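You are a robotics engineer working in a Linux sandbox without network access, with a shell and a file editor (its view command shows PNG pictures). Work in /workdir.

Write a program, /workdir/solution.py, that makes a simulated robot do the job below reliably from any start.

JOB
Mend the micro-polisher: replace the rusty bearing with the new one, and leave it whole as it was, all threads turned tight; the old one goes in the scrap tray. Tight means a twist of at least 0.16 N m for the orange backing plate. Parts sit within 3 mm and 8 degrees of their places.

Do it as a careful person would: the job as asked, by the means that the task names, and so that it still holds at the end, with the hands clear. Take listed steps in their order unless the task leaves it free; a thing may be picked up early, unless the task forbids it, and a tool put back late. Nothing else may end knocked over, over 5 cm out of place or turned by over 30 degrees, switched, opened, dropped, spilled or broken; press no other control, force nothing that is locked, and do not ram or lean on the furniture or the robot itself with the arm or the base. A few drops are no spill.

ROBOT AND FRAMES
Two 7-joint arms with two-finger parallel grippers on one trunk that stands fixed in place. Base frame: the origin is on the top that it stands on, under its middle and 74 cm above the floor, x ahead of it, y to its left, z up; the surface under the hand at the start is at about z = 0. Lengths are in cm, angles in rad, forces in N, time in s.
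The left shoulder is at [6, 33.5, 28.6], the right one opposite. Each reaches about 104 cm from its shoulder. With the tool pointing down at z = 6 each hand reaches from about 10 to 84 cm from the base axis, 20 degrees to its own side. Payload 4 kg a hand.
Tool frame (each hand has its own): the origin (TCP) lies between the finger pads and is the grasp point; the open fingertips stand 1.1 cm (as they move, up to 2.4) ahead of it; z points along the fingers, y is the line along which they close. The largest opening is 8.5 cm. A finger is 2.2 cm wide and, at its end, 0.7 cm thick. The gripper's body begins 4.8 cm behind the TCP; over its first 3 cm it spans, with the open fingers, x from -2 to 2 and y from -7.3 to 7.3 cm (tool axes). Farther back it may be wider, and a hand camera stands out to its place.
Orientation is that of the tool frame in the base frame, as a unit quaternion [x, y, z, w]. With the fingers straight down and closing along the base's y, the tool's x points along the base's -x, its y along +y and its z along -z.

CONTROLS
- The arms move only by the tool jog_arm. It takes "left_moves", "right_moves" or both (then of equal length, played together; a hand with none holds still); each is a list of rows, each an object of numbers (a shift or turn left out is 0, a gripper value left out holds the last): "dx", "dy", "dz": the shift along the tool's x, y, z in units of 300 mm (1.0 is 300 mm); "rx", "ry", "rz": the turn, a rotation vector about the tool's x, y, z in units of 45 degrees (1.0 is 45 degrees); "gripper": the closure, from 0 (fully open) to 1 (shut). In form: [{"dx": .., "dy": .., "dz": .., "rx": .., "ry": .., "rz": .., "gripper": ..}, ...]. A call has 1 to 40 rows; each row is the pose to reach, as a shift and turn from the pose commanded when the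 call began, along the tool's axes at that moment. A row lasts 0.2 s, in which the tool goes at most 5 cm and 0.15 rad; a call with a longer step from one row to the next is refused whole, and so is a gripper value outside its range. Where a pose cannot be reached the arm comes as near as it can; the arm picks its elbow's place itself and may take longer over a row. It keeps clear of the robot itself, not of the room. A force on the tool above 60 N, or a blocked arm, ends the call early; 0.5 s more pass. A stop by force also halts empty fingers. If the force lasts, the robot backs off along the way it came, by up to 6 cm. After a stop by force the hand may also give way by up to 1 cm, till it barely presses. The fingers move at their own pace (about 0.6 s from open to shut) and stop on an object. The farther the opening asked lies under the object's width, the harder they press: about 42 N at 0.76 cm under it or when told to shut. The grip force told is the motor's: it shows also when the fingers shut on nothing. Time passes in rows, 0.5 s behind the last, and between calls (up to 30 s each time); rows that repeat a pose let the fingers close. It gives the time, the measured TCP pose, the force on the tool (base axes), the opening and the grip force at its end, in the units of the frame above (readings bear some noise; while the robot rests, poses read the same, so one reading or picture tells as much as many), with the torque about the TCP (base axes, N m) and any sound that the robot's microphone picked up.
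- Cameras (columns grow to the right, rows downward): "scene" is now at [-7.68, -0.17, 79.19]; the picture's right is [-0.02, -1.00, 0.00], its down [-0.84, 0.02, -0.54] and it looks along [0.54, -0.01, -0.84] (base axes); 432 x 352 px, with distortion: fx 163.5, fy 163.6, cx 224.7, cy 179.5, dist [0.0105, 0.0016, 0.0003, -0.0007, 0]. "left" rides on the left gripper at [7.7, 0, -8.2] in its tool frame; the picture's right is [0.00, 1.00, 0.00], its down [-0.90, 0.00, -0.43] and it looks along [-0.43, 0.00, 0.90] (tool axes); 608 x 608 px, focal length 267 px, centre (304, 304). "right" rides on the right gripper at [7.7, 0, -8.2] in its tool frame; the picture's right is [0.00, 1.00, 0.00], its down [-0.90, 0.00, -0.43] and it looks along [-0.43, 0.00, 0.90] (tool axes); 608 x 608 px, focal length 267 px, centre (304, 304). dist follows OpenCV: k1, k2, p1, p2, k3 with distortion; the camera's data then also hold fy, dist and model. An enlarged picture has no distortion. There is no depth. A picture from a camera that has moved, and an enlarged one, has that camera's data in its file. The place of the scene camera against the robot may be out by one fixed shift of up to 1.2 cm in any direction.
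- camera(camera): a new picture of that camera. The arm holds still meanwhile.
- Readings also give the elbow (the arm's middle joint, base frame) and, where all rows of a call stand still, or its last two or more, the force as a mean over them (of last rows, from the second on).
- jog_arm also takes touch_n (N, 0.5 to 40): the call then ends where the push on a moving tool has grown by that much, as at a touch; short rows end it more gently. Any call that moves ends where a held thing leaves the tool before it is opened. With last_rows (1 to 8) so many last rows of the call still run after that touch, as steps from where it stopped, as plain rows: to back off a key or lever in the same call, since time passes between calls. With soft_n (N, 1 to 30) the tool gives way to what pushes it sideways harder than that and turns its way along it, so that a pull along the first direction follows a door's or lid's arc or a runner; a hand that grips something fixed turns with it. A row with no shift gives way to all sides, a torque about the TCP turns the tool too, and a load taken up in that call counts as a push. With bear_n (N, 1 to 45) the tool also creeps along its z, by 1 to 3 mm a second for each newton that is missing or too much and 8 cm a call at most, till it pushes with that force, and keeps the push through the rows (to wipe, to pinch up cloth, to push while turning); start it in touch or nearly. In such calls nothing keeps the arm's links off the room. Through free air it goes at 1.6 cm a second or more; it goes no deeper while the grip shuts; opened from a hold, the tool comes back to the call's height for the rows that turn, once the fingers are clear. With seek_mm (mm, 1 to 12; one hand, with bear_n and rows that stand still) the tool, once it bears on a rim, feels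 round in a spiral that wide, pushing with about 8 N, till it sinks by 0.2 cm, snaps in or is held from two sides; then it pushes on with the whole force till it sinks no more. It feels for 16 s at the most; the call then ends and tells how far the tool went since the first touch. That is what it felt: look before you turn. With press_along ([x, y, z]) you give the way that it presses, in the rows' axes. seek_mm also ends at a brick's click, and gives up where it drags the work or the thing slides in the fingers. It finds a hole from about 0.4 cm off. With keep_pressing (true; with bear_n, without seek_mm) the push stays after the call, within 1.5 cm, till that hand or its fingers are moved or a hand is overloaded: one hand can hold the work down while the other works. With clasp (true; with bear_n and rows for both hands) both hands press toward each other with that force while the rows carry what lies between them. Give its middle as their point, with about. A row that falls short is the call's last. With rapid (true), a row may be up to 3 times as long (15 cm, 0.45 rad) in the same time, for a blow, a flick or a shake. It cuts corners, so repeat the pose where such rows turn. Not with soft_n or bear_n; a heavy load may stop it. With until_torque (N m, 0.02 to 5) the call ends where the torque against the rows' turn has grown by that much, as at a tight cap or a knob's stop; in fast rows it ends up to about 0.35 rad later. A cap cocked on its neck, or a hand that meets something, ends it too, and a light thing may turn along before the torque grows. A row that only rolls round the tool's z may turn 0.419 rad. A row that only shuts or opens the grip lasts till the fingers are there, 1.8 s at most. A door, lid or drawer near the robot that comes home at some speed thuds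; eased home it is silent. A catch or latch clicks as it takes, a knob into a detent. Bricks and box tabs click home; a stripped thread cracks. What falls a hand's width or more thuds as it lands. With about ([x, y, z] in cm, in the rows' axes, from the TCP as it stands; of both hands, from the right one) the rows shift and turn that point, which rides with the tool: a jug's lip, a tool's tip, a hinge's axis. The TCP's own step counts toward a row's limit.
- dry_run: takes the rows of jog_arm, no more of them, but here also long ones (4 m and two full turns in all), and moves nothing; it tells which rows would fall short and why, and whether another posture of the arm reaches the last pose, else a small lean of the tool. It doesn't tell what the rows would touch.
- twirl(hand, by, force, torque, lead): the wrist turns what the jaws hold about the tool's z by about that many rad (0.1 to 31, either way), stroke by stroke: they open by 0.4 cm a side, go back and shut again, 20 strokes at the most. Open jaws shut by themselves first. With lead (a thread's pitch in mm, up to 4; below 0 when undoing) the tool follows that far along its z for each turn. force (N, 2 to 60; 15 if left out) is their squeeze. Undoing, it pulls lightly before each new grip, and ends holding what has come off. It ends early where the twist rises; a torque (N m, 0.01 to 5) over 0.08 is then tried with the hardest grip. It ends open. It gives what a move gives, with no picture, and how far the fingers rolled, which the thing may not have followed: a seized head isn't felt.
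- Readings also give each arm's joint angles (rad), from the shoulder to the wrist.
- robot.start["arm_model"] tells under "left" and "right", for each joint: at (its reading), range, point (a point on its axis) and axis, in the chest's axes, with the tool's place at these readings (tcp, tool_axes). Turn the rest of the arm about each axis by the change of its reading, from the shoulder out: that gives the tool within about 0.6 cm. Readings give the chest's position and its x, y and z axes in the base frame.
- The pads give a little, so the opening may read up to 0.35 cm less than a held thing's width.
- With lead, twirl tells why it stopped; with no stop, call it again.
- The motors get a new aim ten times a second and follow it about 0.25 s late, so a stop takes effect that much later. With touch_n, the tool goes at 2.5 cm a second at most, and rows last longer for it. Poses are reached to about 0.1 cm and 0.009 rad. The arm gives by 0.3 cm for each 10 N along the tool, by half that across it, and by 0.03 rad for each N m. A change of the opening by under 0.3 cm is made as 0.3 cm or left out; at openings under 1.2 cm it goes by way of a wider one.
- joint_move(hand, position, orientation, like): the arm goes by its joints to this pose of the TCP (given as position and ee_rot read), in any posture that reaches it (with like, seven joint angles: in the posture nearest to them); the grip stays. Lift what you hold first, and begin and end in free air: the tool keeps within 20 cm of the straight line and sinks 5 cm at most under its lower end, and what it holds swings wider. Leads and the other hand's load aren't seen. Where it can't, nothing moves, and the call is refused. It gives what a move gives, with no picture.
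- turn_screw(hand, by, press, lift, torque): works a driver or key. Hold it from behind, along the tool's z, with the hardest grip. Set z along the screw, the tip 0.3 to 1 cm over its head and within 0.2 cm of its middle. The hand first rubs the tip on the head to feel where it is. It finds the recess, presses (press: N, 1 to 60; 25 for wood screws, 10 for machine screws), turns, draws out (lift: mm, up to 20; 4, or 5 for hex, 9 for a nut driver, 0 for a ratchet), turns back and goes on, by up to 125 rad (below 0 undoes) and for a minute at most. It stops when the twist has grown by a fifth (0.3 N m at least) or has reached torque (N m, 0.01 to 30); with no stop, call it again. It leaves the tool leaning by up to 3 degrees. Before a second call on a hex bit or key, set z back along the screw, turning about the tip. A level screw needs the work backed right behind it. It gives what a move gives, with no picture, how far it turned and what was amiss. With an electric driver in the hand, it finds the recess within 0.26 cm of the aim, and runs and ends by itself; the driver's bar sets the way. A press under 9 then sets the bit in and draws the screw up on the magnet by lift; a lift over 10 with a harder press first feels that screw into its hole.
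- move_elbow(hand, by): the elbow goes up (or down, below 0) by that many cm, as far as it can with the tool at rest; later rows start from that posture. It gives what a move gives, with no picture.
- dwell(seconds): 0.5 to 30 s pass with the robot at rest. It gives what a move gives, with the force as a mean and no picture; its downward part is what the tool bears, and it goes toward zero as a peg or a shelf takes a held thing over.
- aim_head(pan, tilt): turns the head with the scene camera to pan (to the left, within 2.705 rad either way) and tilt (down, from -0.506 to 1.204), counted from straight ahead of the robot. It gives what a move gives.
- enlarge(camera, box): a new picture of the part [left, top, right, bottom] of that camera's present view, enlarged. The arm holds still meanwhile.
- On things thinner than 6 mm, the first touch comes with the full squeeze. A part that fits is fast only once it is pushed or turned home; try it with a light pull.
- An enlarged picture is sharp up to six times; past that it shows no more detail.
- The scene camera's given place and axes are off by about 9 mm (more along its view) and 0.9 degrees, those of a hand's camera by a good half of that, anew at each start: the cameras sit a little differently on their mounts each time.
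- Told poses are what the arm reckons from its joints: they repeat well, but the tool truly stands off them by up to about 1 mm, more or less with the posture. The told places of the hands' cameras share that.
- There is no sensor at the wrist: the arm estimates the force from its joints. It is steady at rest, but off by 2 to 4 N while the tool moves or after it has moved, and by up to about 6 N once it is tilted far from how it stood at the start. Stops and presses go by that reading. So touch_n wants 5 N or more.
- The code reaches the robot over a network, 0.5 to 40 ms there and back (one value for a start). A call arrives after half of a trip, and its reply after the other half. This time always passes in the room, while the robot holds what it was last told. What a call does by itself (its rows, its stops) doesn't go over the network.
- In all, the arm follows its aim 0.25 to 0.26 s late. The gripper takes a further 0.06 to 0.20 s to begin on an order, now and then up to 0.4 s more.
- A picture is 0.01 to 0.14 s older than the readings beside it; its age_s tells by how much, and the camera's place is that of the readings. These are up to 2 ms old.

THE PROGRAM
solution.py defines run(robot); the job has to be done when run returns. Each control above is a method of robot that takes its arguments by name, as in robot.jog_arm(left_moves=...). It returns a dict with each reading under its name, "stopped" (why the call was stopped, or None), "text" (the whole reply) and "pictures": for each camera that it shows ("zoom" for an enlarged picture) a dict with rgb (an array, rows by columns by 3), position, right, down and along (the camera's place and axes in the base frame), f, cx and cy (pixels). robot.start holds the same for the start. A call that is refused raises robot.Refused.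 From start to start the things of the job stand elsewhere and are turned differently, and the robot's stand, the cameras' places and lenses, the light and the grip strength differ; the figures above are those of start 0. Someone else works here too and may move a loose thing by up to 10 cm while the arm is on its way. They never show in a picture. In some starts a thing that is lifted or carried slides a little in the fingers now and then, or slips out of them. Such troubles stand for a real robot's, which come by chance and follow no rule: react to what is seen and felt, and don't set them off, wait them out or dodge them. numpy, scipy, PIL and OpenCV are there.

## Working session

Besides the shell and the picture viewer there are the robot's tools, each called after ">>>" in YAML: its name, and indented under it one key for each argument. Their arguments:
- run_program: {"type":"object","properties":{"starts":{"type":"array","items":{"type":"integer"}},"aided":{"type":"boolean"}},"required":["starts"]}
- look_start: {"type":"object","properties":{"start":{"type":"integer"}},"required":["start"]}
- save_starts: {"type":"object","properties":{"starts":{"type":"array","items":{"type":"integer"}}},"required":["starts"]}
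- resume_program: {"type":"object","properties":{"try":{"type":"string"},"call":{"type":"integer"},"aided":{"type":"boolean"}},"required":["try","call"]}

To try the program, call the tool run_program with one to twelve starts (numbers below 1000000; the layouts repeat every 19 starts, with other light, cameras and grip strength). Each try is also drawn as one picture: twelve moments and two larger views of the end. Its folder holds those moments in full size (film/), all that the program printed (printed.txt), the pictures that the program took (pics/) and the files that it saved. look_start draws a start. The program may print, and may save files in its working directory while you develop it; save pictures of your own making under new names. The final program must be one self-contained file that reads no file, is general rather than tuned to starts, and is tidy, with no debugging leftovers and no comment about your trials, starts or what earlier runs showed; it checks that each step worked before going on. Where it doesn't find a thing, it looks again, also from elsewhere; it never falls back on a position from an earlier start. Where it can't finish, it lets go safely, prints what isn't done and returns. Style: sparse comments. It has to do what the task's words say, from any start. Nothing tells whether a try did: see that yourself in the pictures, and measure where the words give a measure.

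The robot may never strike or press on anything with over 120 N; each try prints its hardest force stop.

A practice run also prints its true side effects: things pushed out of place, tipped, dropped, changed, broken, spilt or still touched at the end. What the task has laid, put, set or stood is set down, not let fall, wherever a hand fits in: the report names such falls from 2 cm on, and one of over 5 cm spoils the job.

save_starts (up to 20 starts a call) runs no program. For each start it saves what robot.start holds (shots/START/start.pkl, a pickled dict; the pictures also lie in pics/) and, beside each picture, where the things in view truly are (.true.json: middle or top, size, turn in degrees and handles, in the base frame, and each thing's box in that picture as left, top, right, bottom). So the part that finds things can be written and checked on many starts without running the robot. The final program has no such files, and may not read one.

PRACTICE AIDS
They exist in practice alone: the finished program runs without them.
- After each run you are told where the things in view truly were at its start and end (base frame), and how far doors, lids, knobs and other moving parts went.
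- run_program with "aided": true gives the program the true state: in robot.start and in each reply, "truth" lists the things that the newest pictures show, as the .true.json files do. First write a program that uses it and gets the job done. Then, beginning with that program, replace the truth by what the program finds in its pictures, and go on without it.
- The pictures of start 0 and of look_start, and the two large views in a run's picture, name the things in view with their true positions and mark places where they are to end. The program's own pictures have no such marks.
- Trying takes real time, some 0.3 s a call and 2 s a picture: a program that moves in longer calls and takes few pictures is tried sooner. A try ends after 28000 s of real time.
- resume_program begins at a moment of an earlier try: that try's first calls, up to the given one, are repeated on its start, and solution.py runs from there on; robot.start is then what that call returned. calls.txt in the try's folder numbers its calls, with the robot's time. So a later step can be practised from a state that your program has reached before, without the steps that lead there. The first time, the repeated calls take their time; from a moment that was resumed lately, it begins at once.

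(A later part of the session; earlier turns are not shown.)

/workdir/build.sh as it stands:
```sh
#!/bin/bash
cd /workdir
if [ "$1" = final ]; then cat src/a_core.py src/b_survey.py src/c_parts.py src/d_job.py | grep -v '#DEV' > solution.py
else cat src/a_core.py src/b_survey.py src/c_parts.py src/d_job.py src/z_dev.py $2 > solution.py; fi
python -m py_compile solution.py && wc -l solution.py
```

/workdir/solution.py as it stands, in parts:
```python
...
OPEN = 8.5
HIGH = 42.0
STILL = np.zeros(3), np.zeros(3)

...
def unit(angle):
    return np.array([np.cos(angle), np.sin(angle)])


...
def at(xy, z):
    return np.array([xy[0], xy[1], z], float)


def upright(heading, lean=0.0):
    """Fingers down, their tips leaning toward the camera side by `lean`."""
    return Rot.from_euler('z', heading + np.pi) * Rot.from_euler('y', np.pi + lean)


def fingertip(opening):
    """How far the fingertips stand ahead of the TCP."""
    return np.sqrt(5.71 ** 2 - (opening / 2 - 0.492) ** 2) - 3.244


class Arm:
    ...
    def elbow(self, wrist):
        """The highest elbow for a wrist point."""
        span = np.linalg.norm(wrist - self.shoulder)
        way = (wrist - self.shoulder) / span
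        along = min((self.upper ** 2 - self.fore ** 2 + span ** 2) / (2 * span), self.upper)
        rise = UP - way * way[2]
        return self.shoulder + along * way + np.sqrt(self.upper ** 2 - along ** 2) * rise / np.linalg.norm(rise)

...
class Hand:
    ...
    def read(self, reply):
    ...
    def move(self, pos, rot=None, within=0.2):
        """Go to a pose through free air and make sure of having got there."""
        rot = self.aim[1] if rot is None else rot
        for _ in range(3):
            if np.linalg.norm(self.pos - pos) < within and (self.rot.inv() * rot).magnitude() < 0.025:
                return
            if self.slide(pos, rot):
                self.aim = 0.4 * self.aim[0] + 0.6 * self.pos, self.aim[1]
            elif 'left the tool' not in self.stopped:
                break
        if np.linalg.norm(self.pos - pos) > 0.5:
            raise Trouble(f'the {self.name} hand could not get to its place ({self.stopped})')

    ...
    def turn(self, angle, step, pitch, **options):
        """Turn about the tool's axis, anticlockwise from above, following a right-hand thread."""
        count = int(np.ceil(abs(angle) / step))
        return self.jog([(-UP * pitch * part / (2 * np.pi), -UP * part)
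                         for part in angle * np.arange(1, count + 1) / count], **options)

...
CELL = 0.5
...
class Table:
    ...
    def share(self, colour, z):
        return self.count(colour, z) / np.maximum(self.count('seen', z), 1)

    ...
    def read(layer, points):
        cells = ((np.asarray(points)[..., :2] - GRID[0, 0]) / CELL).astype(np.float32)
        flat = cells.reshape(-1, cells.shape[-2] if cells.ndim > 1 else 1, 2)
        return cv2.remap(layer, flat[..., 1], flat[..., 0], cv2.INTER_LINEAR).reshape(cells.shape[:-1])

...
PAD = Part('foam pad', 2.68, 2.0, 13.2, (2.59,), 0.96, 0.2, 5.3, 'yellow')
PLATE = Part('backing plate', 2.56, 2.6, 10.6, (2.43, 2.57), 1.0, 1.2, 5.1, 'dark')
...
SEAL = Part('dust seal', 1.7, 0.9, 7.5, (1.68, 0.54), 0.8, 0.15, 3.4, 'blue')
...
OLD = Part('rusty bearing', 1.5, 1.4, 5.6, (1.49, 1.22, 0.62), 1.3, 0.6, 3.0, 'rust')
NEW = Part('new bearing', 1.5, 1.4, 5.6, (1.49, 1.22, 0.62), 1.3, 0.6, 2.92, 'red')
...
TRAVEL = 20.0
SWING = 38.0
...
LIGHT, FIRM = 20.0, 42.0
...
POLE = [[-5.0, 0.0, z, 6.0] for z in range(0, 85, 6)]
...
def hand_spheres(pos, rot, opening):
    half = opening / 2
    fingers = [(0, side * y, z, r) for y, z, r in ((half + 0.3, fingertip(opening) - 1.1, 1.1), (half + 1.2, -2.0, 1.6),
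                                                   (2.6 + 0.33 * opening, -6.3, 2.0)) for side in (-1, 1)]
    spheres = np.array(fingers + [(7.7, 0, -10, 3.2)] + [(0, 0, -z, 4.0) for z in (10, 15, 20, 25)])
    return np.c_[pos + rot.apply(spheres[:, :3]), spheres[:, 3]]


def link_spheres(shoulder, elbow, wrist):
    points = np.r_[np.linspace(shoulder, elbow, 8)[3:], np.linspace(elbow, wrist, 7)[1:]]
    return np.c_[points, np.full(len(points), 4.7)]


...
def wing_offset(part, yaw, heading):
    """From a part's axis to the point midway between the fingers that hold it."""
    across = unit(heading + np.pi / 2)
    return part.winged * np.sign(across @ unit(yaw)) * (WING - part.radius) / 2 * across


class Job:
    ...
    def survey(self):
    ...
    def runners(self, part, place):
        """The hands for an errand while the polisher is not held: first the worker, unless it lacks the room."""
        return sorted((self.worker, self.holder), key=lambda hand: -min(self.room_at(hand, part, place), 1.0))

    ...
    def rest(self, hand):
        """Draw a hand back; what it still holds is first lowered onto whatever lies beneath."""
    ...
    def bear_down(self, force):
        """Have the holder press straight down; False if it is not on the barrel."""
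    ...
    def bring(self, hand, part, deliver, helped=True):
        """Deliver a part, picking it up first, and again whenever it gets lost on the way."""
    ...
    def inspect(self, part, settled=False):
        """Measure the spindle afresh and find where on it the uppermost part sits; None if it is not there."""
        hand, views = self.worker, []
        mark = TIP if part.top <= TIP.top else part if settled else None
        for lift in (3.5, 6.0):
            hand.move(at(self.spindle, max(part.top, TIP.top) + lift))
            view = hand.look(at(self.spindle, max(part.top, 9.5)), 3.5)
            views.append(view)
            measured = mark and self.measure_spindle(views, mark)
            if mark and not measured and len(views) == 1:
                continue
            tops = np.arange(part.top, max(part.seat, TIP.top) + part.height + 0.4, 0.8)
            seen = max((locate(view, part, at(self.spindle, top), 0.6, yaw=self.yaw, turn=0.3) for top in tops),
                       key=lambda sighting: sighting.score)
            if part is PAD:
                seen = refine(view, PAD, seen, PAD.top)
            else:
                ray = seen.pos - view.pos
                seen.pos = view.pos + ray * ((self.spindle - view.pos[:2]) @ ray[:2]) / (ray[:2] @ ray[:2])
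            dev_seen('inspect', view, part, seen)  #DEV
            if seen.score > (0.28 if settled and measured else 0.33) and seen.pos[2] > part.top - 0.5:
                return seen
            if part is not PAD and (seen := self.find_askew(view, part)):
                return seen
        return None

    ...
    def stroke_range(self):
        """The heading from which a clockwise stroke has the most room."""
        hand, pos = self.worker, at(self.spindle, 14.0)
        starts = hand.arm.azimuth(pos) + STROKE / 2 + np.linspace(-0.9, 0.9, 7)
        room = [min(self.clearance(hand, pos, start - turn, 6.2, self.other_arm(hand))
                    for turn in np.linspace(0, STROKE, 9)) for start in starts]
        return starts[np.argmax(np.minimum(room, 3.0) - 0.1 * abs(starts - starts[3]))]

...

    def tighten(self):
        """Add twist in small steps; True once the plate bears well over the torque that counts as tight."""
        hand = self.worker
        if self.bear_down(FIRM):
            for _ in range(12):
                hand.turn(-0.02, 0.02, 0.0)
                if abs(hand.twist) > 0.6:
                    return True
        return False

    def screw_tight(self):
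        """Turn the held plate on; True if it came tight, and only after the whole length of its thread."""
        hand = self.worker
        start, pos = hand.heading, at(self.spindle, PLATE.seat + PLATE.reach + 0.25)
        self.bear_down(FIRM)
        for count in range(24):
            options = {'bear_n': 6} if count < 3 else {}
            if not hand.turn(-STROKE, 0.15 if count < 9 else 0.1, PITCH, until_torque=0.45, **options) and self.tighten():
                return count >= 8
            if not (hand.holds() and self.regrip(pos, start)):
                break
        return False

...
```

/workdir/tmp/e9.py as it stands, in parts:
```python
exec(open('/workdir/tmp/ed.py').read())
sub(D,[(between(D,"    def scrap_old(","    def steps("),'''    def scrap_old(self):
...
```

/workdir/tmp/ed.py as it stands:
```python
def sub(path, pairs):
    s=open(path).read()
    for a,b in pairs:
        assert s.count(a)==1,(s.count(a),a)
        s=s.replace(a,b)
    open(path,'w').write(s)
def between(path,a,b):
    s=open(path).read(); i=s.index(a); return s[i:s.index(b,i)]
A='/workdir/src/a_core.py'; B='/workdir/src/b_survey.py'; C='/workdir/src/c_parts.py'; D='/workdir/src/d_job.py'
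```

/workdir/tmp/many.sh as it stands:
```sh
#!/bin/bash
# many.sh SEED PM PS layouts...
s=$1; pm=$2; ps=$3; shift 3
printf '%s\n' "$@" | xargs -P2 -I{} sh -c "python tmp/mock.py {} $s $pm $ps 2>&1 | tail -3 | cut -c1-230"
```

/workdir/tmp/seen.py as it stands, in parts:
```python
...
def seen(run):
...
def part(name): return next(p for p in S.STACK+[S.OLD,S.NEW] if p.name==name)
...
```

```bash
cd /workdir && cp -r src tmp/src_v7 && cat > tmp/e10.py <<'EOF'
exec(open('/workdir/tmp/ed.py').read())
sub(D,[(between(D,"    def tighten(","    def screw_tight("),'''    def tighten(self):
        """Add twist in small steps; True once the reading, less the wrist's own friction, is well over 0.16 N m."""
        hand = self.worker
        if not self.bear_down(FIRM):
            return False
        for _ in range(14):
            hand.turn(-0.015, 0.02, 0.0)
            if abs(hand.twist) > 0.7:
                break
        return abs(hand.twist) > 0.6

'''),
("+ part.height + 0.4, 0.8)","+ part.height + 0.4, 0.4)")])
EOF
python tmp/e10.py && ./build.sh final && python -m pyflakes solution.py; awk 'length>120' solution.py; sed -n '/^LOW = /,/def rest/p' solution.py
```

```text
1384 solution.py
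        low = cv2.dilate(np.uint8((self.share('red', 1.2) > 0.4) | (self.share('teal', 1.0) > 0.4)), np.ones((5, 5))) > 0
            CELL * cv2.distanceTransform(cv2.morphologyEx(np.uint8(free), cv2.MORPH_CLOSE, np.ones((4, 4))), cv2.DIST_L2, 5)
        spheres = np.r_[hand_spheres(pos, upright(heading), opening), link_spheres(arm.shoulder, arm.elbow(wrist), wrist)]
            detours = [[]] + [[(at(self.spindle + ahead * unit(self.yaw), TRAVEL), self.heading)] for ahead in (0, 7, 14)]
        sides = [self.scrap - reach * unit(heading + turn) for reach in (9.5, 12.0) for turn in np.linspace(-1.8, 1.8, 9)]
        pos = at(self.spindle + wing_offset(part, seen.yaw, self.heading), level + fingertip(part.width) + 0.1 + covered)
        heading = self.yaw - self.wing_in_hand if part.winged else self.stroke_range() if part is PLATE else self.heading
            if not hand.turn(-STROKE, 0.15 if count < 9 else 0.1, PITCH, until_torque=0.45, **options) and self.tighten():
LOW = 3.6
TRAVEL = 20.0
SWING = 38.0
TRAY_FLOOR = 0.4
BARREL_RADIUS = 2.6
STRADDLE = 2.4
LIGHT, FIRM = 20.0, 42.0
LINKS = 11
POLE = [[-5.0, 0.0, z, 6.0] for z in range(0, 85, 6)]
BERTH = 4.0
NEAREST = 23.5
OVERVIEWS = [(42, 18), (28, 16), (56, 14), (36, 30), (22, 8)]
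HEADINGS = np.arange(24) * np.pi / 12
STROKE = 2.2
PITCH = 0.125
FAST = (PAD, PLATE, SEAL, OLD, NEW)
PUSH = {NEW: 44, SEAL: 42, PAD: 6}
PRESS = {NEW: 44, SEAL: 42, PAD: 30}


def hand_spheres(pos, rot, opening):
    half = opening / 2
    fingers = [(0, side * y, z, r) for y, z, r in ((half + 0.3, fingertip(opening) - 1.1, 1.1), (half + 1.2, -2.0, 1.6),
                                                   (2.6 + 0.33 * opening, -6.3, 2.0)) for side in (-1, 1)]
    spheres = np.array(fingers + [(7.7, 0, -10, 3.2)] + [(0, 0, -z, 4.0) for z in (10, 15, 20, 25)])
    return np.c_[pos + rot.apply(spheres[:, :3]), spheres[:, 3]]


def link_spheres(shoulder, elbow, wrist):
    points = np.r_[np.linspace(shoulder, elbow, 8)[3:], np.linspace(elbow, wrist, 7)[1:]]
    return np.c_[points, np.full(len(points), 4.7)]


def gap(some, others):
    return (np.linalg.norm(some[:, None, :3] - others[:, :3], axis=2) - some[:, None, 3] - others[:, 3]).min()


def whole_arm(hand, joints, opening):
    tcp, tool, points = hand.arm.forward(joints)
    return np.r_[hand_spheres(tcp, Rot.from_matrix(tool), opening), link_spheres(*points[1:6:2])]


def wing_offset(part, yaw, heading):
    """From a part's axis to the point midway between the fingers that hold it."""
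    across = unit(heading + np.pi / 2)
    return part.winged * np.sign(across @ unit(yaw)) * (WING - part.radius) / 2 * across


class Job:
    def __init__(self, robot):
        self.robot = robot
        self.hands = [Hand(robot, 'left'), Hand(robot, 'right')]
        self.holder, self.worker = self.hands
        self.fitted = [TIP, OLD] + STACK[::-1]
        self.lying = {}
        self.table = self.anchor = None
        self.holding = self.tight = self.scrapped = False
        self.wing_in_hand = 0.0

    # Finding things and room

    def survey(self):
        views = [View(hand.first_picture, hand.camera_error) for hand in self.hands if not hand.calibrated]
        for hand in self.hands:
            hand.rise(HIGH)
        for count, (x, y) in enumerate(OVERVIEWS):
            for hand in self.hands:
                hand.swing(np.array([x, hand.arm.side * y, HIGH]), upright(-hand.arm.side * 0.3, 0.35))
            views += [hand.look() for hand in self.hands]
            if count:
                table = Table(views)
                found = [table.find(BODY, turns=True), table.find(SCRAP_TRAY), table.find(PARTS_TRAY)]
                if min(score for _, _, score in found) > 0.55:
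                    break
        else:
            if min(score for _, _, score in found) < 0.4:
                raise Trouble('the polisher or a tray was not found')
        (self.spindle, self.yaw, _), (self.scrap, _, _), (tray, _, _) = found
        if self.table is None:
            self.table, self.lying[NEW] = table, tray
            table.map_room(self.spindle, self.yaw)
        for hand, view in zip(self.hands, views[-2:]):
            hand.wood = wood_colour(view)
            self.rest(hand)

    def fixtures(self, without=None):
        body = [[*(self.spindle - back * unit(self.yaw)), 3.0, 3.4] for back in np.linspace(0, 20.5, 9)]
        stack = [[*self.spindle, part.top - part.height / 2, part.extent] for part in self.fitted]
        parts = [[*place, 0.8, part.extent] for part, place in self.lying.items() if part is not without]
        return np.array(body + stack + parts)

    def clearance(self, hand, pos, heading, opening, obstacles):
        """The least gap round a hand and its arm at an upright pose; below 0 also where it cannot reach."""
        arm, wrist = hand.arm, pos + hand.arm.wrist * UP
        span = np.linalg.norm(wrist - arm.shoulder)
        spheres = np.r_[hand_spheres(pos, upright(heading), opening), link_spheres(arm.shoulder, arm.elbow(wrist), wrist)]
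        other_base = [[*arm.shoulder[:2] * [1, -1], z, 8.5] for z in (6, 14, 22, 30)]
        reach = np.linalg.norm(pos[:2] - arm.shoulder[:2]) - NEAREST, arm.upper + arm.fore - 1.5 - span
        return min(gap(spheres, np.r_[obstacles, POLE, other_base]), self.table.gap(spheres), *reach,
                   10 * (2.6 - abs(wrap(heading - arm.azimuth(pos)))))

    def other_arm(self, hand):
        other = self.hands[hand is self.hands[0]]
        return whole_arm(other, other.joints, other.opening)

    def best_heading(self, hand, pos, opening, obstacles, headings=HEADINGS, liking=None):
        """The heading with the most room, and that room."""
        liked = hand.heading if liking is None else liking
        gaps = np.array([self.clearance(hand, pos, heading, opening, obstacles) for heading in headings])
        fingers = np.array([[pos[:2] + side * (opening / 2 + 0.5) * unit(heading + np.pi / 2) for side in (-1, 1)]
                            for heading in headings])
        bare = np.minimum(self.table.read(self.table.room, fingers).min(1), 1.5)
        best = np.argmax(np.minimum(gaps, 3.0) + 0.5 * bare - 0.2 * abs(wrap(np.array(headings) - liked)))
        return wrap(headings[best]), gaps[best]

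    def parking(self, part, hands, blocked=()):
        """A bare spot near the spindle that the given hands can work at, and its cost."""
        places = GRID[::2, ::2].reshape(-1, 2)
        room = self.table.read(self.table.room, places)
        fixtures = np.r_[self.fixtures(part), np.reshape(blocked, (-1, 4))]
        apart = (np.linalg.norm(places[:, None] - fixtures[:, :2], axis=2) - fixtures[:, 3]).min(1) - part.extent
        span = np.linalg.norm(places - hands[0].arm.shoulder[:2], axis=1)
        costs = (np.linalg.norm(places - self.spindle, axis=1) + 3 * np.maximum(6.5 + part.extent - room, 0)
                 + 4 * np.maximum(5 - apart, 0) + 3 * np.maximum(span - 60, 0) + 1.5 * np.maximum(34 - span, 0))
        usable = (room > part.extent + 2.0) & (apart > 2.0) & (span > 27) & (span < 70)
        best, least, shunned = None, np.inf, self.holder_arm + [0, 0, 0, 1.5]
        for k in np.argsort(np.where(usable, costs, np.inf))[:usable.sum()]:
            if costs[k] > least:
                break
            gaps = []
            for hand in hands:
                obstacles = np.r_[fixtures, shunned if hand is self.worker else self.other_arm(hand)]
                gaps.append(self.clearance(hand, at(places[k], part.reach), self.liking(hand, places[k]),
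                                           part.width + 2.0, obstacles))
            if self.worker in hands and min(gaps) > 0.8:
                gaps += [self.clearance(self.worker, at(on_way, TRAVEL), self.heading, part.width, shunned)
                         for on_way in np.linspace(places[k], self.spindle, 4)[:3]]
            cost = costs[k] + 4 * max(3.0 - min(gaps), 0)
            if min(gaps) > 0.8 and cost < least:
                best, least = places[k], cost
        return best, least

    def liking(self, hand, place):
        return self.heading if hand is self.worker else hand.arm.azimuth(place)

    def hold_pose(self, lean, roll):
        """Fingertips astride the barrel's top, leaning toward the tail and rolled about the barrel's axis."""
        along = at(unit(self.yaw), 0)
        rolled = Rot.from_rotvec(roll * along)
        rot = rolled * upright(self.yaw + np.pi, -lean)
        axis = at(self.spindle, BARREL_RADIUS) - (12.4 - 9.4 * lean) * along
        touch = axis + rolled.apply(UP) * np.sqrt(BARREL_RADIUS ** 2 - STRADDLE ** 2 / 4)
        return touch - rot.apply([1.1, 0, fingertip(STRADDLE)]), rot

    def plan_hold(self):
        """Choose the holder's pose and the worker's heading; tells how much room they leave."""
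        holder, worker, options = self.holder, self.worker, []
        for roll, lean in product((0.0, -0.25, 0.25, -0.5, 0.5), (0.45, 0.3, 0.15)):
            joints, miss = holder.arm.posture(*self.hold_pose(lean, roll))
            spheres = whole_arm(holder, joints, STRADDLE)
            flaw = 30 * miss + 2 * abs(roll) + 3 * max(1.0 - self.table.gap(spheres), 0)
            options.append((flaw, (lean, roll), spheres))
            if flaw < 2 * abs(roll) + 0.5:
                break
        flaw, self.tilts, self.holder_arm = min(options, key=lambda option: option[0])
        pos, links = at(self.spindle, 9.0), self.holder_arm[LINKS:]
        headings = self.yaw + np.array([-1.57, -1.3, -1.05, 1.05, 1.3, 1.57])
        self.heading, room = self.best_heading(worker, pos, 4.6, links, headings, worker.arm.azimuth(pos))
        room = min(room, self.clearance(worker, at(self.spindle, TRAVEL), self.heading, 4.6, links))
        return 3 * min(room, 3.0) + min(room, 8.0) - flaw

    def room_at(self, hand, part, place, holding=False):
        obstacles = np.r_[self.fixtures(part), self.holder_arm] if holding else self.fixtures(part)
        return self.best_heading(hand, at(place, 3.0), part.width + 2.0, obstacles)[1]

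    def runners(self, part, place):
        """The hands for an errand while the polisher is not held: first the worker, unless it lacks the room."""
        return sorted((self.worker, self.holder), key=lambda hand: -min(self.room_at(hand, part, place), 1.0))

    def plan(self, holder, worker):
        """Adopt a division of the work and tell how good it is."""
        self.holder, self.worker = holder, worker
        merit, lying = self.plan_hold(), dict(self.lying)
        relayed = [part for part, place in ((NEW, lying[NEW]), (OLD, self.scrap))
                   if self.room_at(worker, part, place, holding=True) < 1.5]
        for part in relayed + STACK:
            place, cost = self.parking(part, [worker])
            merit -= 0.05 * min(cost, 150.0)
            if place is not None:
                self.lying[part] = place
        self.lying = lying
        return merit - 2 * len(relayed)

    def share_work(self):
        self.plan(*max([self.hands, self.hands[::-1]], key=lambda pair: self.plan(*pair)))

    # Getting about
    def rest(self, hand):
python3.13: No module named pyflakes
```

```bash
cd /workdir && cat > tmp/e11.py <<'EOF'
exec(open('/workdir/tmp/ed.py').read())
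sub(A,[("HIGH = 42.0\n","")])
sub(B,[
("""        low = cv2.dilate(np.uint8((self.share('red', 1.2) > 0.4) | (self.share('teal', 1.0) > 0.4)), np.ones((5, 5))) > 0
        self.room, self.headroom = (
            CELL * cv2.distanceTransform(cv2.morphologyEx(np.uint8(free), cv2.MORPH_CLOSE, np.ones((4, 4))), cv2.DIST_L2, 5)
            for free in (bare & ~low, bare | low))
""","""        trays = (self.share('red', 1.2) > 0.4) | (self.share('teal', 1.0) > 0.4)
        trays = cv2.dilate(np.uint8(trays), np.ones((5, 5))) > 0
        free = [cv2.morphologyEx(np.uint8(cells), cv2.MORPH_CLOSE, np.ones((4, 4)))
                for cells in (bare & ~trays, bare | trays)]
        self.room, self.headroom = (CELL * cv2.distanceTransform(cells, cv2.DIST_L2, 5) for cells in free)
"""),
])
sub(D,[
(between(D,"LOW = 3.6","def hand_spheres"),'''LOW, TRAVEL, SWING, HIGH = 3.6, 20.0, 38.0, 42.0
TRAY_FLOOR = 0.4
BARREL_RADIUS = 2.6
STRADDLE = 2.4                  # the holder's opening on the barrel
LIGHT, FIRM = 20.0, 42.0        # how hard it bears down
LINKS = 11                      # where the links begin among an arm's spheres
BERTH = 4.0                     # the gap wanted between the arms
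NEAREST = 23.5                  # how near to its shoulder an upright hand can work
TRUNK = [[-5.0, 0.0, z, 6.0] for z in range(0, 85, 6)]
OVERVIEWS = [(42, 18), (28, 16), (56, 14), (36, 30), (22, 8)]
HEADINGS = np.arange(24) * np.pi / 12
STROKE, PITCH = 2.2, 0.125
FAST = (PAD, PLATE, SEAL, OLD, NEW)     # parts that resist coming off
PUSH = {NEW: 44, SEAL: 42, PAD: 6}      # force while still in the grip
PRESS = {NEW: 44, SEAL: 42, PAD: 30}    # force with the fingertips on top


'''),
("""        spheres = np.r_[hand_spheres(pos, upright(heading), opening), link_spheres(arm.shoulder, arm.elbow(wrist), wrist)]
""","""        spheres = np.r_[hand_spheres(pos, upright(heading), opening),
                        link_spheres(arm.shoulder, arm.elbow(wrist), wrist)]
"""),
("np.r_[obstacles, POLE, other_base]","np.r_[obstacles, TRUNK, other_base]"),
("""            detours = [[]] + [[(at(self.spindle + ahead * unit(self.yaw), TRAVEL), self.heading)] for ahead in (0, 7, 14)]
""","""            detours = [[]] + [[(at(self.spindle + ahead * unit(self.yaw), TRAVEL), self.heading)]
                              for ahead in (0, 7, 14)]
"""),
("""        sides = [self.scrap - reach * unit(heading + turn) for reach in (9.5, 12.0) for turn in np.linspace(-1.8, 1.8, 9)]
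""","""        sides = [self.scrap - reach * unit(heading + turn)
                 for reach, turn in product((9.5, 12.0), np.linspace(-1.8, 1.8, 9))]
"""),
("""        pos = at(self.spindle + wing_offset(part, seen.yaw, self.heading), level + fingertip(part.width) + 0.1 + covered)
""","""        pos = at(self.spindle + wing_offset(part, seen.yaw, self.heading),
                 level + covered + 0.1 + fingertip(part.width))
"""),
("""        heading = self.yaw - self.wing_in_hand if part.winged else self.stroke_range() if part is PLATE else self.heading
""","""        heading = self.stroke_range() if part is PLATE else self.heading
        if part.winged:
            heading = self.yaw - self.wing_in_hand
"""),
("""            if not hand.turn(-STROKE, 0.15 if count < 9 else 0.1, PITCH, until_torque=0.45, **options) and self.tighten():
""","""            free = hand.turn(-STROKE, 0.15 if count < 9 else 0.1, PITCH, until_torque=0.45, **options)
            if not free and self.tighten():
"""),
("""        for _ in range(3):
            if not self.scrapped:
                hand = self.runners(OLD, self.scrap)[0]
                self.bring(hand, OLD, partial(self.lay_aside, hand))
                self.rest(hand)
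""","""        for attempt in range(3):
            if self.scrapped:
                break
            if attempt:
                self.survey()
            hand = self.runners(OLD, self.scrap)[0]
            self.bring(hand, OLD, partial(self.lay_aside, hand))
            self.rest(hand)
"""),
("""        self.table = self.anchor = None
""","""        self.table = self.spindle = self.yaw = self.scrap = None
        self.anchor = self.heading = self.tilts = self.holder_arm = None
"""),
])
EOF
python tmp/e11.py && ./build.sh dev && tmp/many.sh 21 0.15 0.08 2 7 12 17 && ./build.sh final && awk 'length>120' solution.py; grep -n -i "log(\|dev\|trial\|start0\|open(\|pickle" solution.py; python - <<'EOF'
import ast,re
s=open('/workdir/solution.py').read(); t=ast.parse(s)
names=[n.name for n in ast.walk(t) if isinstance(n,(ast.FunctionDef,ast.ClassDef))]+[x.id for n in t.body if isinstance(n,ast.Assign) for tg in n.targets for x in ast.walk(tg) if isinstance(x,ast.Name)]
print([n for n in names if len(re.findall(r'\b'+n+r'\b',s))<2])
EOF
sed -n '/    def rest/,/    # The spindle/p' solution.py
```

```text
1465 solution.py
2 21 OK t 822 calls 556 moves 2 slips 1 []
7 21 OK t 773 calls 518 moves 1 slips 0 [('reach', 'right', array([ 29., -22.,   4.]), np.float64(0.7)), ('reach', 'right', array([ 29. , -22. ,   2.5]), np.float64(0.9)), ('reach', 'right', array([ 29. , -22. ,   2.5]), np.float6
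12 21 OK t 739 calls 486 moves 0 slips 0 []
Stopped: the spacer could not be brought to its place. Not done: fit the spacer; fit the backing plate; fit the foam pad; leave the rusty bearing in the scrap tray, hands clear.
17 21 FAIL t 762 calls 539 moves 2 slips 2 []
1392 solution.py
['run']
    def rest(self, hand):
        """Draw a hand back; what it still holds is first lowered onto whatever lies beneath."""
        if hand.holds():
            hand.feel(at(hand.pos, hand.held.reach - 0.3), 0.5, 7)
            self.lying[hand.held] = hand.pos[:2]
            hand.release(hand.held)
        hand.rise(SWING)
        hand.grip(OPEN)
        hand.swing(np.array([48.0, hand.arm.side * 35.0, 58.0]), upright(0.0, 0.9))

    def room_along(self, hand, stops):
        """The least gap on a way through upright poses, each a position and a heading."""
        other, azimuth, gaps = self.other_arm(hand), hand.arm.azimuth, []
        stops = [np.r_[pos, wrap(heading - azimuth(pos))] for pos, heading in [(hand.pos, hand.heading)] + stops]
        for start, end in zip(stops, stops[1:]):
            gaps += [self.clearance(hand, pose[:3], azimuth(pose) + pose[3], hand.opening, other)
                     for pose in np.linspace(start, end, 9)[1:]]
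        return min(gaps)

    def travel(self, hand, place, heading):
        """Go to an upright pose above a place, by the way that keeps best clear of the other arm."""
        rot = upright(heading)
        goal = hand.arm.within_reach(at(place, TRAVEL), rot)
        hand.rise(TRAVEL)
        far = np.linalg.norm(hand.pos - goal) > 6
        if hand.pos[2] > TRAVEL + 5 or far and not self.holding and self.room_along(hand, [(goal, heading)]) < 1.0:
            hand.rise(SWING)
            hand.swing(at(place, SWING), rot)
        elif far and self.holding:
            enough = min(self.clearance(hand, goal, heading, hand.opening, self.other_arm(hand)), BERTH)
            detours = [[]] + [[(at(self.spindle + ahead * unit(self.yaw), TRAVEL), self.heading)]
                              for ahead in (0, 7, 14)]
            rooms = [min(self.room_along(hand, stops + [(goal, heading)]), enough) - 0.3 * k
                     for k, stops in enumerate(detours)]
            for pos, facing in detours[np.argmax(rooms)]:
                hand.move(pos, upright(facing), within=0.5)
        hand.move(goal, rot)

    def calibrate(self, hand):
        """Find the camera's mounting error, and the spindle, from several views of the pad; False if that fails."""
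        seen = []
        facing = hand.arm.azimuth(self.spindle)
        centre = at(self.spindle, PAD.top)
        self.travel(hand, self.spindle, facing)
        for turn, back, side, height in ((0, 0, 0, 16), (-1.1, 0, 0, 5), (0, 5, 3, 8), (1.1, 0, 0, 5), (0, 0, -2, 5)):
            heading = facing + turn
            pos = centre + at(side * unit(heading + np.pi / 2) - back * unit(heading), height)
            hand.move(hand.arm.within_reach(pos, upright(heading)), upright(heading))
            view = hand.look(centre, 5.0)
            sighting = locate(view, PAD, centre, 2.0, depth=0.8)
            if sighting.score < 0.3:
                break
            seen.append((view, sighting.pos))
        self.rest(hand)
        if len(seen) < 5:
            return False

        def misfit(unknown):
            rows, pad = [], at(unknown[6:], PAD.top)
            for view, pos in seen:
                corrected, distance = View(view.picture, unknown[:6]), np.linalg.norm(pos - view.pos)
                rows += [*(corrected.project(pad) - view.project(pos)) * distance / view.f / 0.04,
                         (np.linalg.norm(pad - corrected.pos) / distance - 1) / 0.006]
            return np.r_[rows, unknown[:3] / 0.4, unknown[3:6] / 0.008]

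        fit = least_squares(misfit, np.r_[np.zeros(6), self.spindle], x_scale=[1, 1, 1, 0.03, 0.03, 0.03, 1, 1])
        if abs(fit.fun[:15]).max() > 4:
            return False
        hand.camera_error, self.spindle, hand.calibrated = fit.x[:6], fit.x[6:], True
        return True

    # Holding the polisher

    def take_hold(self):
        """Set the holder's fingertips on the barrel; False unless the polisher is where it was seen."""
        holder = self.holder
        pos, rot = self.hold_pose(*self.tilts)
        holder.grip(STRADDLE)
        holder.swing(at(pos, SWING), rot)
        holder.move(at(pos, TRAVEL), rot)
        self.holding = True
        if holder.feel(pos + 1.4 * UP, 0.6, 12) and not holder.feel(pos - UP, 0.2, 7):
            if abs(holder.pos[2] - pos[2]) < 0.7 and self.bear_down(LIGHT) and self.find_spindle():
                self.anchor = self.spindle
                return True
        self.let_go()
        return False

    def bear_down(self, force):
        """Have the holder press straight down; False if it is not on the barrel."""
        holder = self.holder
        level = self.hold_pose(*self.tilts)[0][2]
        holder.push(np.zeros(3), 1)
        for _ in range(6):
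            excess = holder.force - force * UP
            if abs(excess).max() < 5 or abs(holder.pos[2] - level) > 0.8:
                break
            holder.push(np.clip(excess * [0.018, 0.018, 0.033], -1.0, 1.0))
        return holder.force[2] > force - 8 and abs(holder.pos[2] - level) < 0.8

    def find_spindle(self):
        self.travel(self.worker, self.spindle, self.heading)
        return self.inspect(self.fitted[-1], settled=True) is not None

    def find_anew(self):
        """Let the polisher go and measure how it lies now."""
        self.let_go()
        self.survey()
        self.plan_hold()
        self.find_spindle()
        self.rest(self.worker)

    def keep_hold(self, force):
        for _ in range(3):
            if (self.holding or self.take_hold()) and self.bear_down(force):
                return
            self.find_anew()
        raise Trouble('the polisher could not be held down')

    def let_go(self):
        self.rest(self.worker)
        if self.holding:
            self.holder.push(4.0 * UP, 8)
            self.holding = False
        self.rest(self.holder)

    def set_up(self):
        for _ in range(4):
            self.survey()
            self.share_work()
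            if not self.holder.calibrated:
                with suppress(Trouble):
                    self.calibrate(self.holder)
                self.rest(self.holder)
            if not self.calibrate(self.worker):
                continue
            if self.room_at(self.worker, NEW, self.lying[NEW], holding=True) < 1.5:
                self.fetch(NEW, self.worker)
            if self.take_hold():
                return
        raise Trouble('the polisher could not be held down')

    # Loose parts

    def search(self, hand, part):
        """Places where a part may lie, with their scores: its last one, then the best matches in views from around."""
        last = self.lying[part]
        yield last, 0.0
        tried = []
        for offset in [np.zeros(2)] * 2 + [reach * unit(k * np.pi / 2 + reach) for reach in (10, 20) for k in range(4)]:
            over = at(last + offset, TRAVEL)
            liking = hand.heading + (2.0 if tried and not offset.any() else 0.0)
            heading, room = self.best_heading(hand, over, hand.opening, self.other_arm(hand), liking=liking)
            if room < 0.5:
                continue
            self.travel(hand, over[:2], heading)
            centre = at(over, part.height)
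            view = hand.look(centre, 14.0)
            known = [place for other, place in self.lying.items() if other is not part]
            for _ in range(2):
                seen = locate(view, part, centre, 13.0, step=0.13,
                              favour=colour_favour(view, part, hand.wood, known + tried))
                tried.append(seen.pos[:2])
                if seen.score > 0.3:
                    yield seen.pos[:2], seen.score

    def sight(self, hand, part, place):
        """A close look for a part that stands on the top or in a tray; None if it is not there."""
        view = hand.look(at(place, part.height), part.radius + 3.0)
        seen = locate(view, part, at(place, part.height), 2.2, turn=np.pi, favour=colour_favour(view, part, hand.wood))
        around = at(seen.pos, TRAY_FLOOR) + arc(part.extent + 1.4, 0, 0, np.pi, 36)[:, :3]
        masks = colour_masks(view, hand.wood)
        floor = TRAY_FLOOR if view.sample(masks['teal'] + masks['red'], around[None]).mean() > 0.6 else 0.0
        seen = refine(view, part, seen, floor + part.height)
        return seen if seen.score > 0.4 else None

    def grasp_heading(self, hand, part, place, yaw=None):
        headings = HEADINGS
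        if yaw is not None and part.winged:
            headings = [yaw + turn for turn in wrap(self.heading - self.yaw) + HEADINGS if abs(np.sin(turn)) > 0.85
                        and self.clearance(self.worker, at(self.spindle, 11.0), self.yaw + turn, 4.6,
                                           self.holder_arm[LINKS:]) > 0] or [yaw + self.heading - self.yaw]
        obstacles = np.r_[self.fixtures(part), self.other_arm(hand)]
        return self.best_heading(hand, at(place, 2.8), part.width + 2.0, obstacles, headings, self.liking(hand, place))

    def pick(self, hand, part):
        """Take a loose part off the top or out of its tray; False if it is not found within reach."""
        for _ in range(6):
            hand.grip(min(part.width + 2.0, OPEN))
            for place, score in self.search(hand, part):
                heading, room = self.grasp_heading(hand, part, place)
                if room > -1.0:
                    self.travel(hand, place, heading)
                    if self.sink(hand, at(place, part.height + 6.0), room) and (seen := self.sight(hand, part, place)):
                        break
                elif score > 0.5 and max(self.room_at(other, part, place) for other in self.hands) > 0:
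                    self.lying[part] = place
                    return False
            else:
                return False
            place = self.lying[part] = seen.pos[:2]
            heading, _ = self.grasp_heading(hand, part, place, seen.yaw)
            pos = at(place + wing_offset(part, seen.yaw, heading), seen.pos[2] - part.height + part.reach)
            hand.move(at(pos, part.height + 6.0), upright(heading), within=0.12)
            if self.close_on(hand, part, pos):
                self.wing_in_hand = wrap(seen.yaw - heading)
                hand.slide(pos + 3.0 * UP, stride=0.7)
                if hand.holds():
                    return True
            hand.release(part)
            hand.rise(part.height + 6.0)
        return False

    @staticmethod
    def sink(hand, pos, room):
        """Go down to a place, feeling the way where room is short; False if something is there."""
        if room < 1.5:
            return hand.feel(pos, 0.5, 9)
        hand.move(pos)
        return True

    def close_on(self, hand, part, pos, squeeze=4.0):
        if not hand.feel(pos + 0.1 * UP, 0.5, 9) and hand.pos[2] > pos[2] + 0.3:
            return False
        hand.slide(pos)
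        hand.grip(squeeze if part is PAD else 0)
        hand.held, hand.dropped = part, None
        return hand.holds()

    def set_down(self, hand, part, place, floor=0.0):
        """Lower the held part till it touches and let it go; False if it is lost or something is in the way."""
        level = floor + part.reach
        hand.move(at(place, level + LOW))
        if hand.holds() and hand.feel(at(place, level + 1.0), 0.5, 9):
            hand.slide(at(place, level - 0.45), stride=0.15, touch_n=5)
        if not hand.holds():
            return False
        if hand.pos[2] > level + 1.2:
            hand.rise(TRAVEL)
            return False
        self.lying[part] = place - wing_offset(part, hand.heading + self.wing_in_hand, hand.heading)
        hand.release(part)
        hand.rise(level + LOW)
        return True

    def park(self, hand, taker=None):
        """Put the held part on a bare spot that its next taker can reach; False if it slips out on the way."""
        part, blocked = hand.held, []
        for _ in range(4):
            place, _ = self.parking(part, [hand] if taker in (None, hand) else [taker, hand], blocked)
            if place is None:
                break
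            with suppress(Trouble):
                self.travel(hand, place, self.liking(hand, place))
                if hand.holds() and self.set_down(hand, part, place):
                    return True
            if not hand.holds():
                return False
            blocked.append([*place, 1.0, 4.0])
        raise Trouble(f'there is no room to put the {part.name} down')

    def beside_scrap(self, hand, heading, obstacles):
        """The nearest free place next to the scrap tray from which the camera sees it."""
        sides = [self.scrap - reach * unit(heading + turn)
                 for reach, turn in product((9.5, 12.0), np.linspace(-1.8, 1.8, 9))]
        free = [side for side in sides if all(
            self.clearance(hand, at(place, TRAY_FLOOR + OLD.reach + LOW), heading, OLD.width, obstacles) > 1.0
            for place in np.linspace(side, self.scrap, 4)[:3])]
        return min(free, key=lambda side: np.linalg.norm(side - hand.pos[:2]) + np.linalg.norm(side - self.scrap),
                   default=self.scrap)

    def discard(self, hand):
        """Carry the held old bearing low over the scrap tray's rim, set it down and see that it is there."""
        for _ in range(4):
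            obstacles = np.r_[self.fixtures(), self.other_arm(hand)]
            heading, room = self.best_heading(hand, at(self.scrap, 3.0), 4.6, obstacles)
            if room < (1.5 if self.holding else -1.0) or not hand.holds():
                break
            side = self.beside_scrap(hand, heading, obstacles)
            self.travel(hand, side, heading)
            place, _, score = Table([hand.look()]).find(SCRAP_TRAY)
            if score < 0.4 or not hand.holds():
                break
            moved, self.scrap = np.linalg.norm(place - self.scrap), place
            if moved > 2.0:
                continue
            hand.move(at(side, TRAY_FLOOR + OLD.reach + LOW))
            if hand.holds() and self.set_down(hand, OLD, place, TRAY_FLOOR):
                hand.rise(OLD.height + 6.0)
                seen = self.sight(hand, OLD, place)
                self.scrapped = seen is not None and seen.pos[2] > OLD.height + TRAY_FLOOR / 2
                break
        return self.scrapped

    def lay_aside(self, hand):
        if hand.held is not OLD:
            return self.park(hand)
        with suppress(Trouble):
            self.discard(hand)
        return self.scrapped or OLD in self.lying or hand.holds() and self.park(hand, self.runners(OLD, self.scrap)[0])

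    def take(self, hand, part):
        """Get a part that is not fitted into the hand, even if it has fallen back onto the spindle."""
        nearby = self.holding and np.linalg.norm(self.lying[part] - self.spindle) < 4.0
        if not (nearby and self.draw_off(part, settled=False)):
            with suppress(Trouble):
                self.pick(hand, part)
        if hand.holds():
            del self.lying[part]
        return hand.holds()

    def bring(self, hand, part, deliver, helped=True):
        """Deliver a part, picking it up first, and again whenever it gets lost on the way."""
        for _ in range(8):
            if not hand.holds():
                self.lying.setdefault(part, (hand.pos if hand.dropped is None else hand.dropped)[:2])
            if hand.holds() or self.take(hand, part):
                if deliver():
                    return
            elif helped:
                self.fetch(part, hand)
            else:
                break
        raise Trouble(f'the {part.name} could not be brought to its place')

    def fetch(self, part, taker):
        """Leave the polisher, and with either hand put a part where its taker can get at it."""
        holding = self.holding
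        self.let_go()
        for hand in self.runners(part, self.lying[part]):
            try:
                self.bring(hand, part, partial(self.park, hand, taker), helped=False)
                break
            except Trouble as trouble:
                failure = trouble
            finally:
                self.rest(hand)
        else:
            raise failure
        if holding:
            self.keep_hold(LIGHT)

    # The spindle
```

```bash
cd /workdir; ls; tail -40 tmp/mock_17_21.log | cut -c1-220
```

```text
__pycache__
build.sh
lib0.py
mk.sh
pics
pr.sh
runs
shots
solution.py
src
start0
tmp
# search spacer [46.28  7.1   1.  ] yaw 0.0 tilt 0.0 sc 0.60
 517 r 735 n3 -> [36.81  4.2  20.  ] h2.88 j7 2.02 el [ 19 -17  65] F[0. 0. 0.] T0.00 op 4.20/0 
# search spacer [46.31  7.1   1.  ] yaw 0.0 tilt 0.0 sc 0.60
# search spacer [46.26  7.01  1.  ] yaw 0.0 tilt 0.0 sc 0.60
 519 r 737 n4 -> [50.64  1.25 20.  ] h2.88 j7 2.24 el [ 27 -17  61] F[0. 0. 0.] T0.00 op 4.20/0 
# search spacer [46.26  7.02  1.  ] yaw 0.0 tilt 0.0 sc 0.60
# search spacer [46.31  7.07  1.  ] yaw 0.0 tilt 0.0 sc 0.60
 521 r 738 n6 -> [39.76 18.03 20.  ] h2.09 j7 1.13 el [23 -8 58] F[0. 0. 0.] T0.00 op 4.20/0 
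# search spacer [46.29  7.06  1.  ] yaw 0.0 tilt 0.0 sc 0.60
# search spacer [46.3   7.09  1.  ] yaw 0.0 tilt 0.0 sc 0.60
 523 r 740 n4 -> [26.94 17.8  20.  ] h2.09 j7 0.94 el [16 -9 62] F[0. 0. 0.] T0.00 op 4.20/0 
# search spacer [32.39 16.21  1.  ] yaw 0.0 tilt 0.0 sc 0.17
# search spacer [32.07 10.32  1.  ] yaw 0.0 tilt 0.0 sc 0.17
 525 r 742 n8 -> [37.03 -8.62 20.  ] h2.09 j7 1.45 el [ 17 -25  68] F[0. 0. 0.] T0.00 op 4.20/0 
# search spacer [ 24.31 -11.36   1.  ] yaw 0.0 tilt 0.0 sc 0.23
# search spacer [38.02 -7.5   1.  ] yaw 0.0 tilt 0.0 sc 0.15
 527 r 743 n5 -> [37.03 -8.62 38.  ] h2.09 j7 1.44 el [ 13 -28  70] F[0. 0. 0.] T0.00 op 4.20/0 
 528 r 746 swing -> [58.28 -1.67 34.37] h2.09 j7 1.57 el [ 32 -18  58] F[0. 0. 0.] T0.00 op 4.20/0 
 529 r 747 n4 -> [63.45  1.48 20.  ] h2.09 j7 1.57 el [ 37 -15  51] F[0. 0. 0.] T0.00 op 4.20/0 
# search spacer [ 75.11 -10.98   1.  ] yaw 0.0 tilt 0.0 sc 0.26
# search spacer [ 54.86 -10.1    1.  ] yaw 0.0 tilt 0.0 sc 0.28
# fetch failed the spacer could not be brought to its place
 531 r 749 n4 -> [58.28 -1.67 34.37] h2.09 j7 1.57 el [ 32 -18  58] F[0. 0. 0.] T0.00 op 4.20/0 
 532 r 750 grip 8.5 -> [58.28 -1.67 34.37] h2.09 j7 1.57 el [ 32 -18  58] F[0. 0. 0.] T0.00 op 8.50/0 
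 533 r 753 swing -> [ 48. -35.  58.] h-0.00 j7 0.12 el [ -6 -33  69] F[0. 0. 0.] T0.00 op 8.50/0 
# TROUBLE Traceback (most recent call last):
  File "<string>", line 1418, in run
  File "<string>", line 1363, in fit
  File "<string>", line 1087, in bring
  File "<string>", line 1106, in fetch
  File "<string>", line 1098, in fetch
  File "<string>", line 1090, in bring
Trouble: the spacer could not be brought to its place

 534 l 754 grip 8.5 -> [48. 35. 58.] h-0.00 j7 -0.12 el [-6 33 69] F[0. 0. 0.] T0.00 op 8.50/0 
 535 l 754 grip 8.5 -> [48. 35. 58.] h-0.00 j7 -0.12 el [-6 33 69] F[0. 0. 0.] T0.00 op 8.50/0 
 536 l 757 swing -> [48. 35. 58.] h-0.00 j7 -0.12 el [-6 33 69] F[0. 0. 0.] T0.00 op 8.50/0 
 537 r 758 grip 8.5 -> [ 48. -35.  58.] h-0.00 j7 0.12 el [ -6 -33  69] F[0. 0. 0.] T0.00 op 8.50/0 
 538 r 759 grip 8.5 -> [ 48. -35.  58.] h-0.00 j7 0.12 el [ -6 -33  69] F[0. 0. 0.] T0.00 op 8.50/0 
 539 r 762 swing -> [ 48. -35.  58.] h-0.00 j7 0.12 el [ -6 -33  69] F[0. 0. 0.] T0.00 op 8.50/0 
```

```bash
cd /workdir; wc -l src/*.py solution.py
```

```text
   297 src/a_core.py
   120 src/b_survey.py
   141 src/c_parts.py
   865 src/d_job.py
    42 src/z_dev.py
  1392 solution.py
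  2857 total
```

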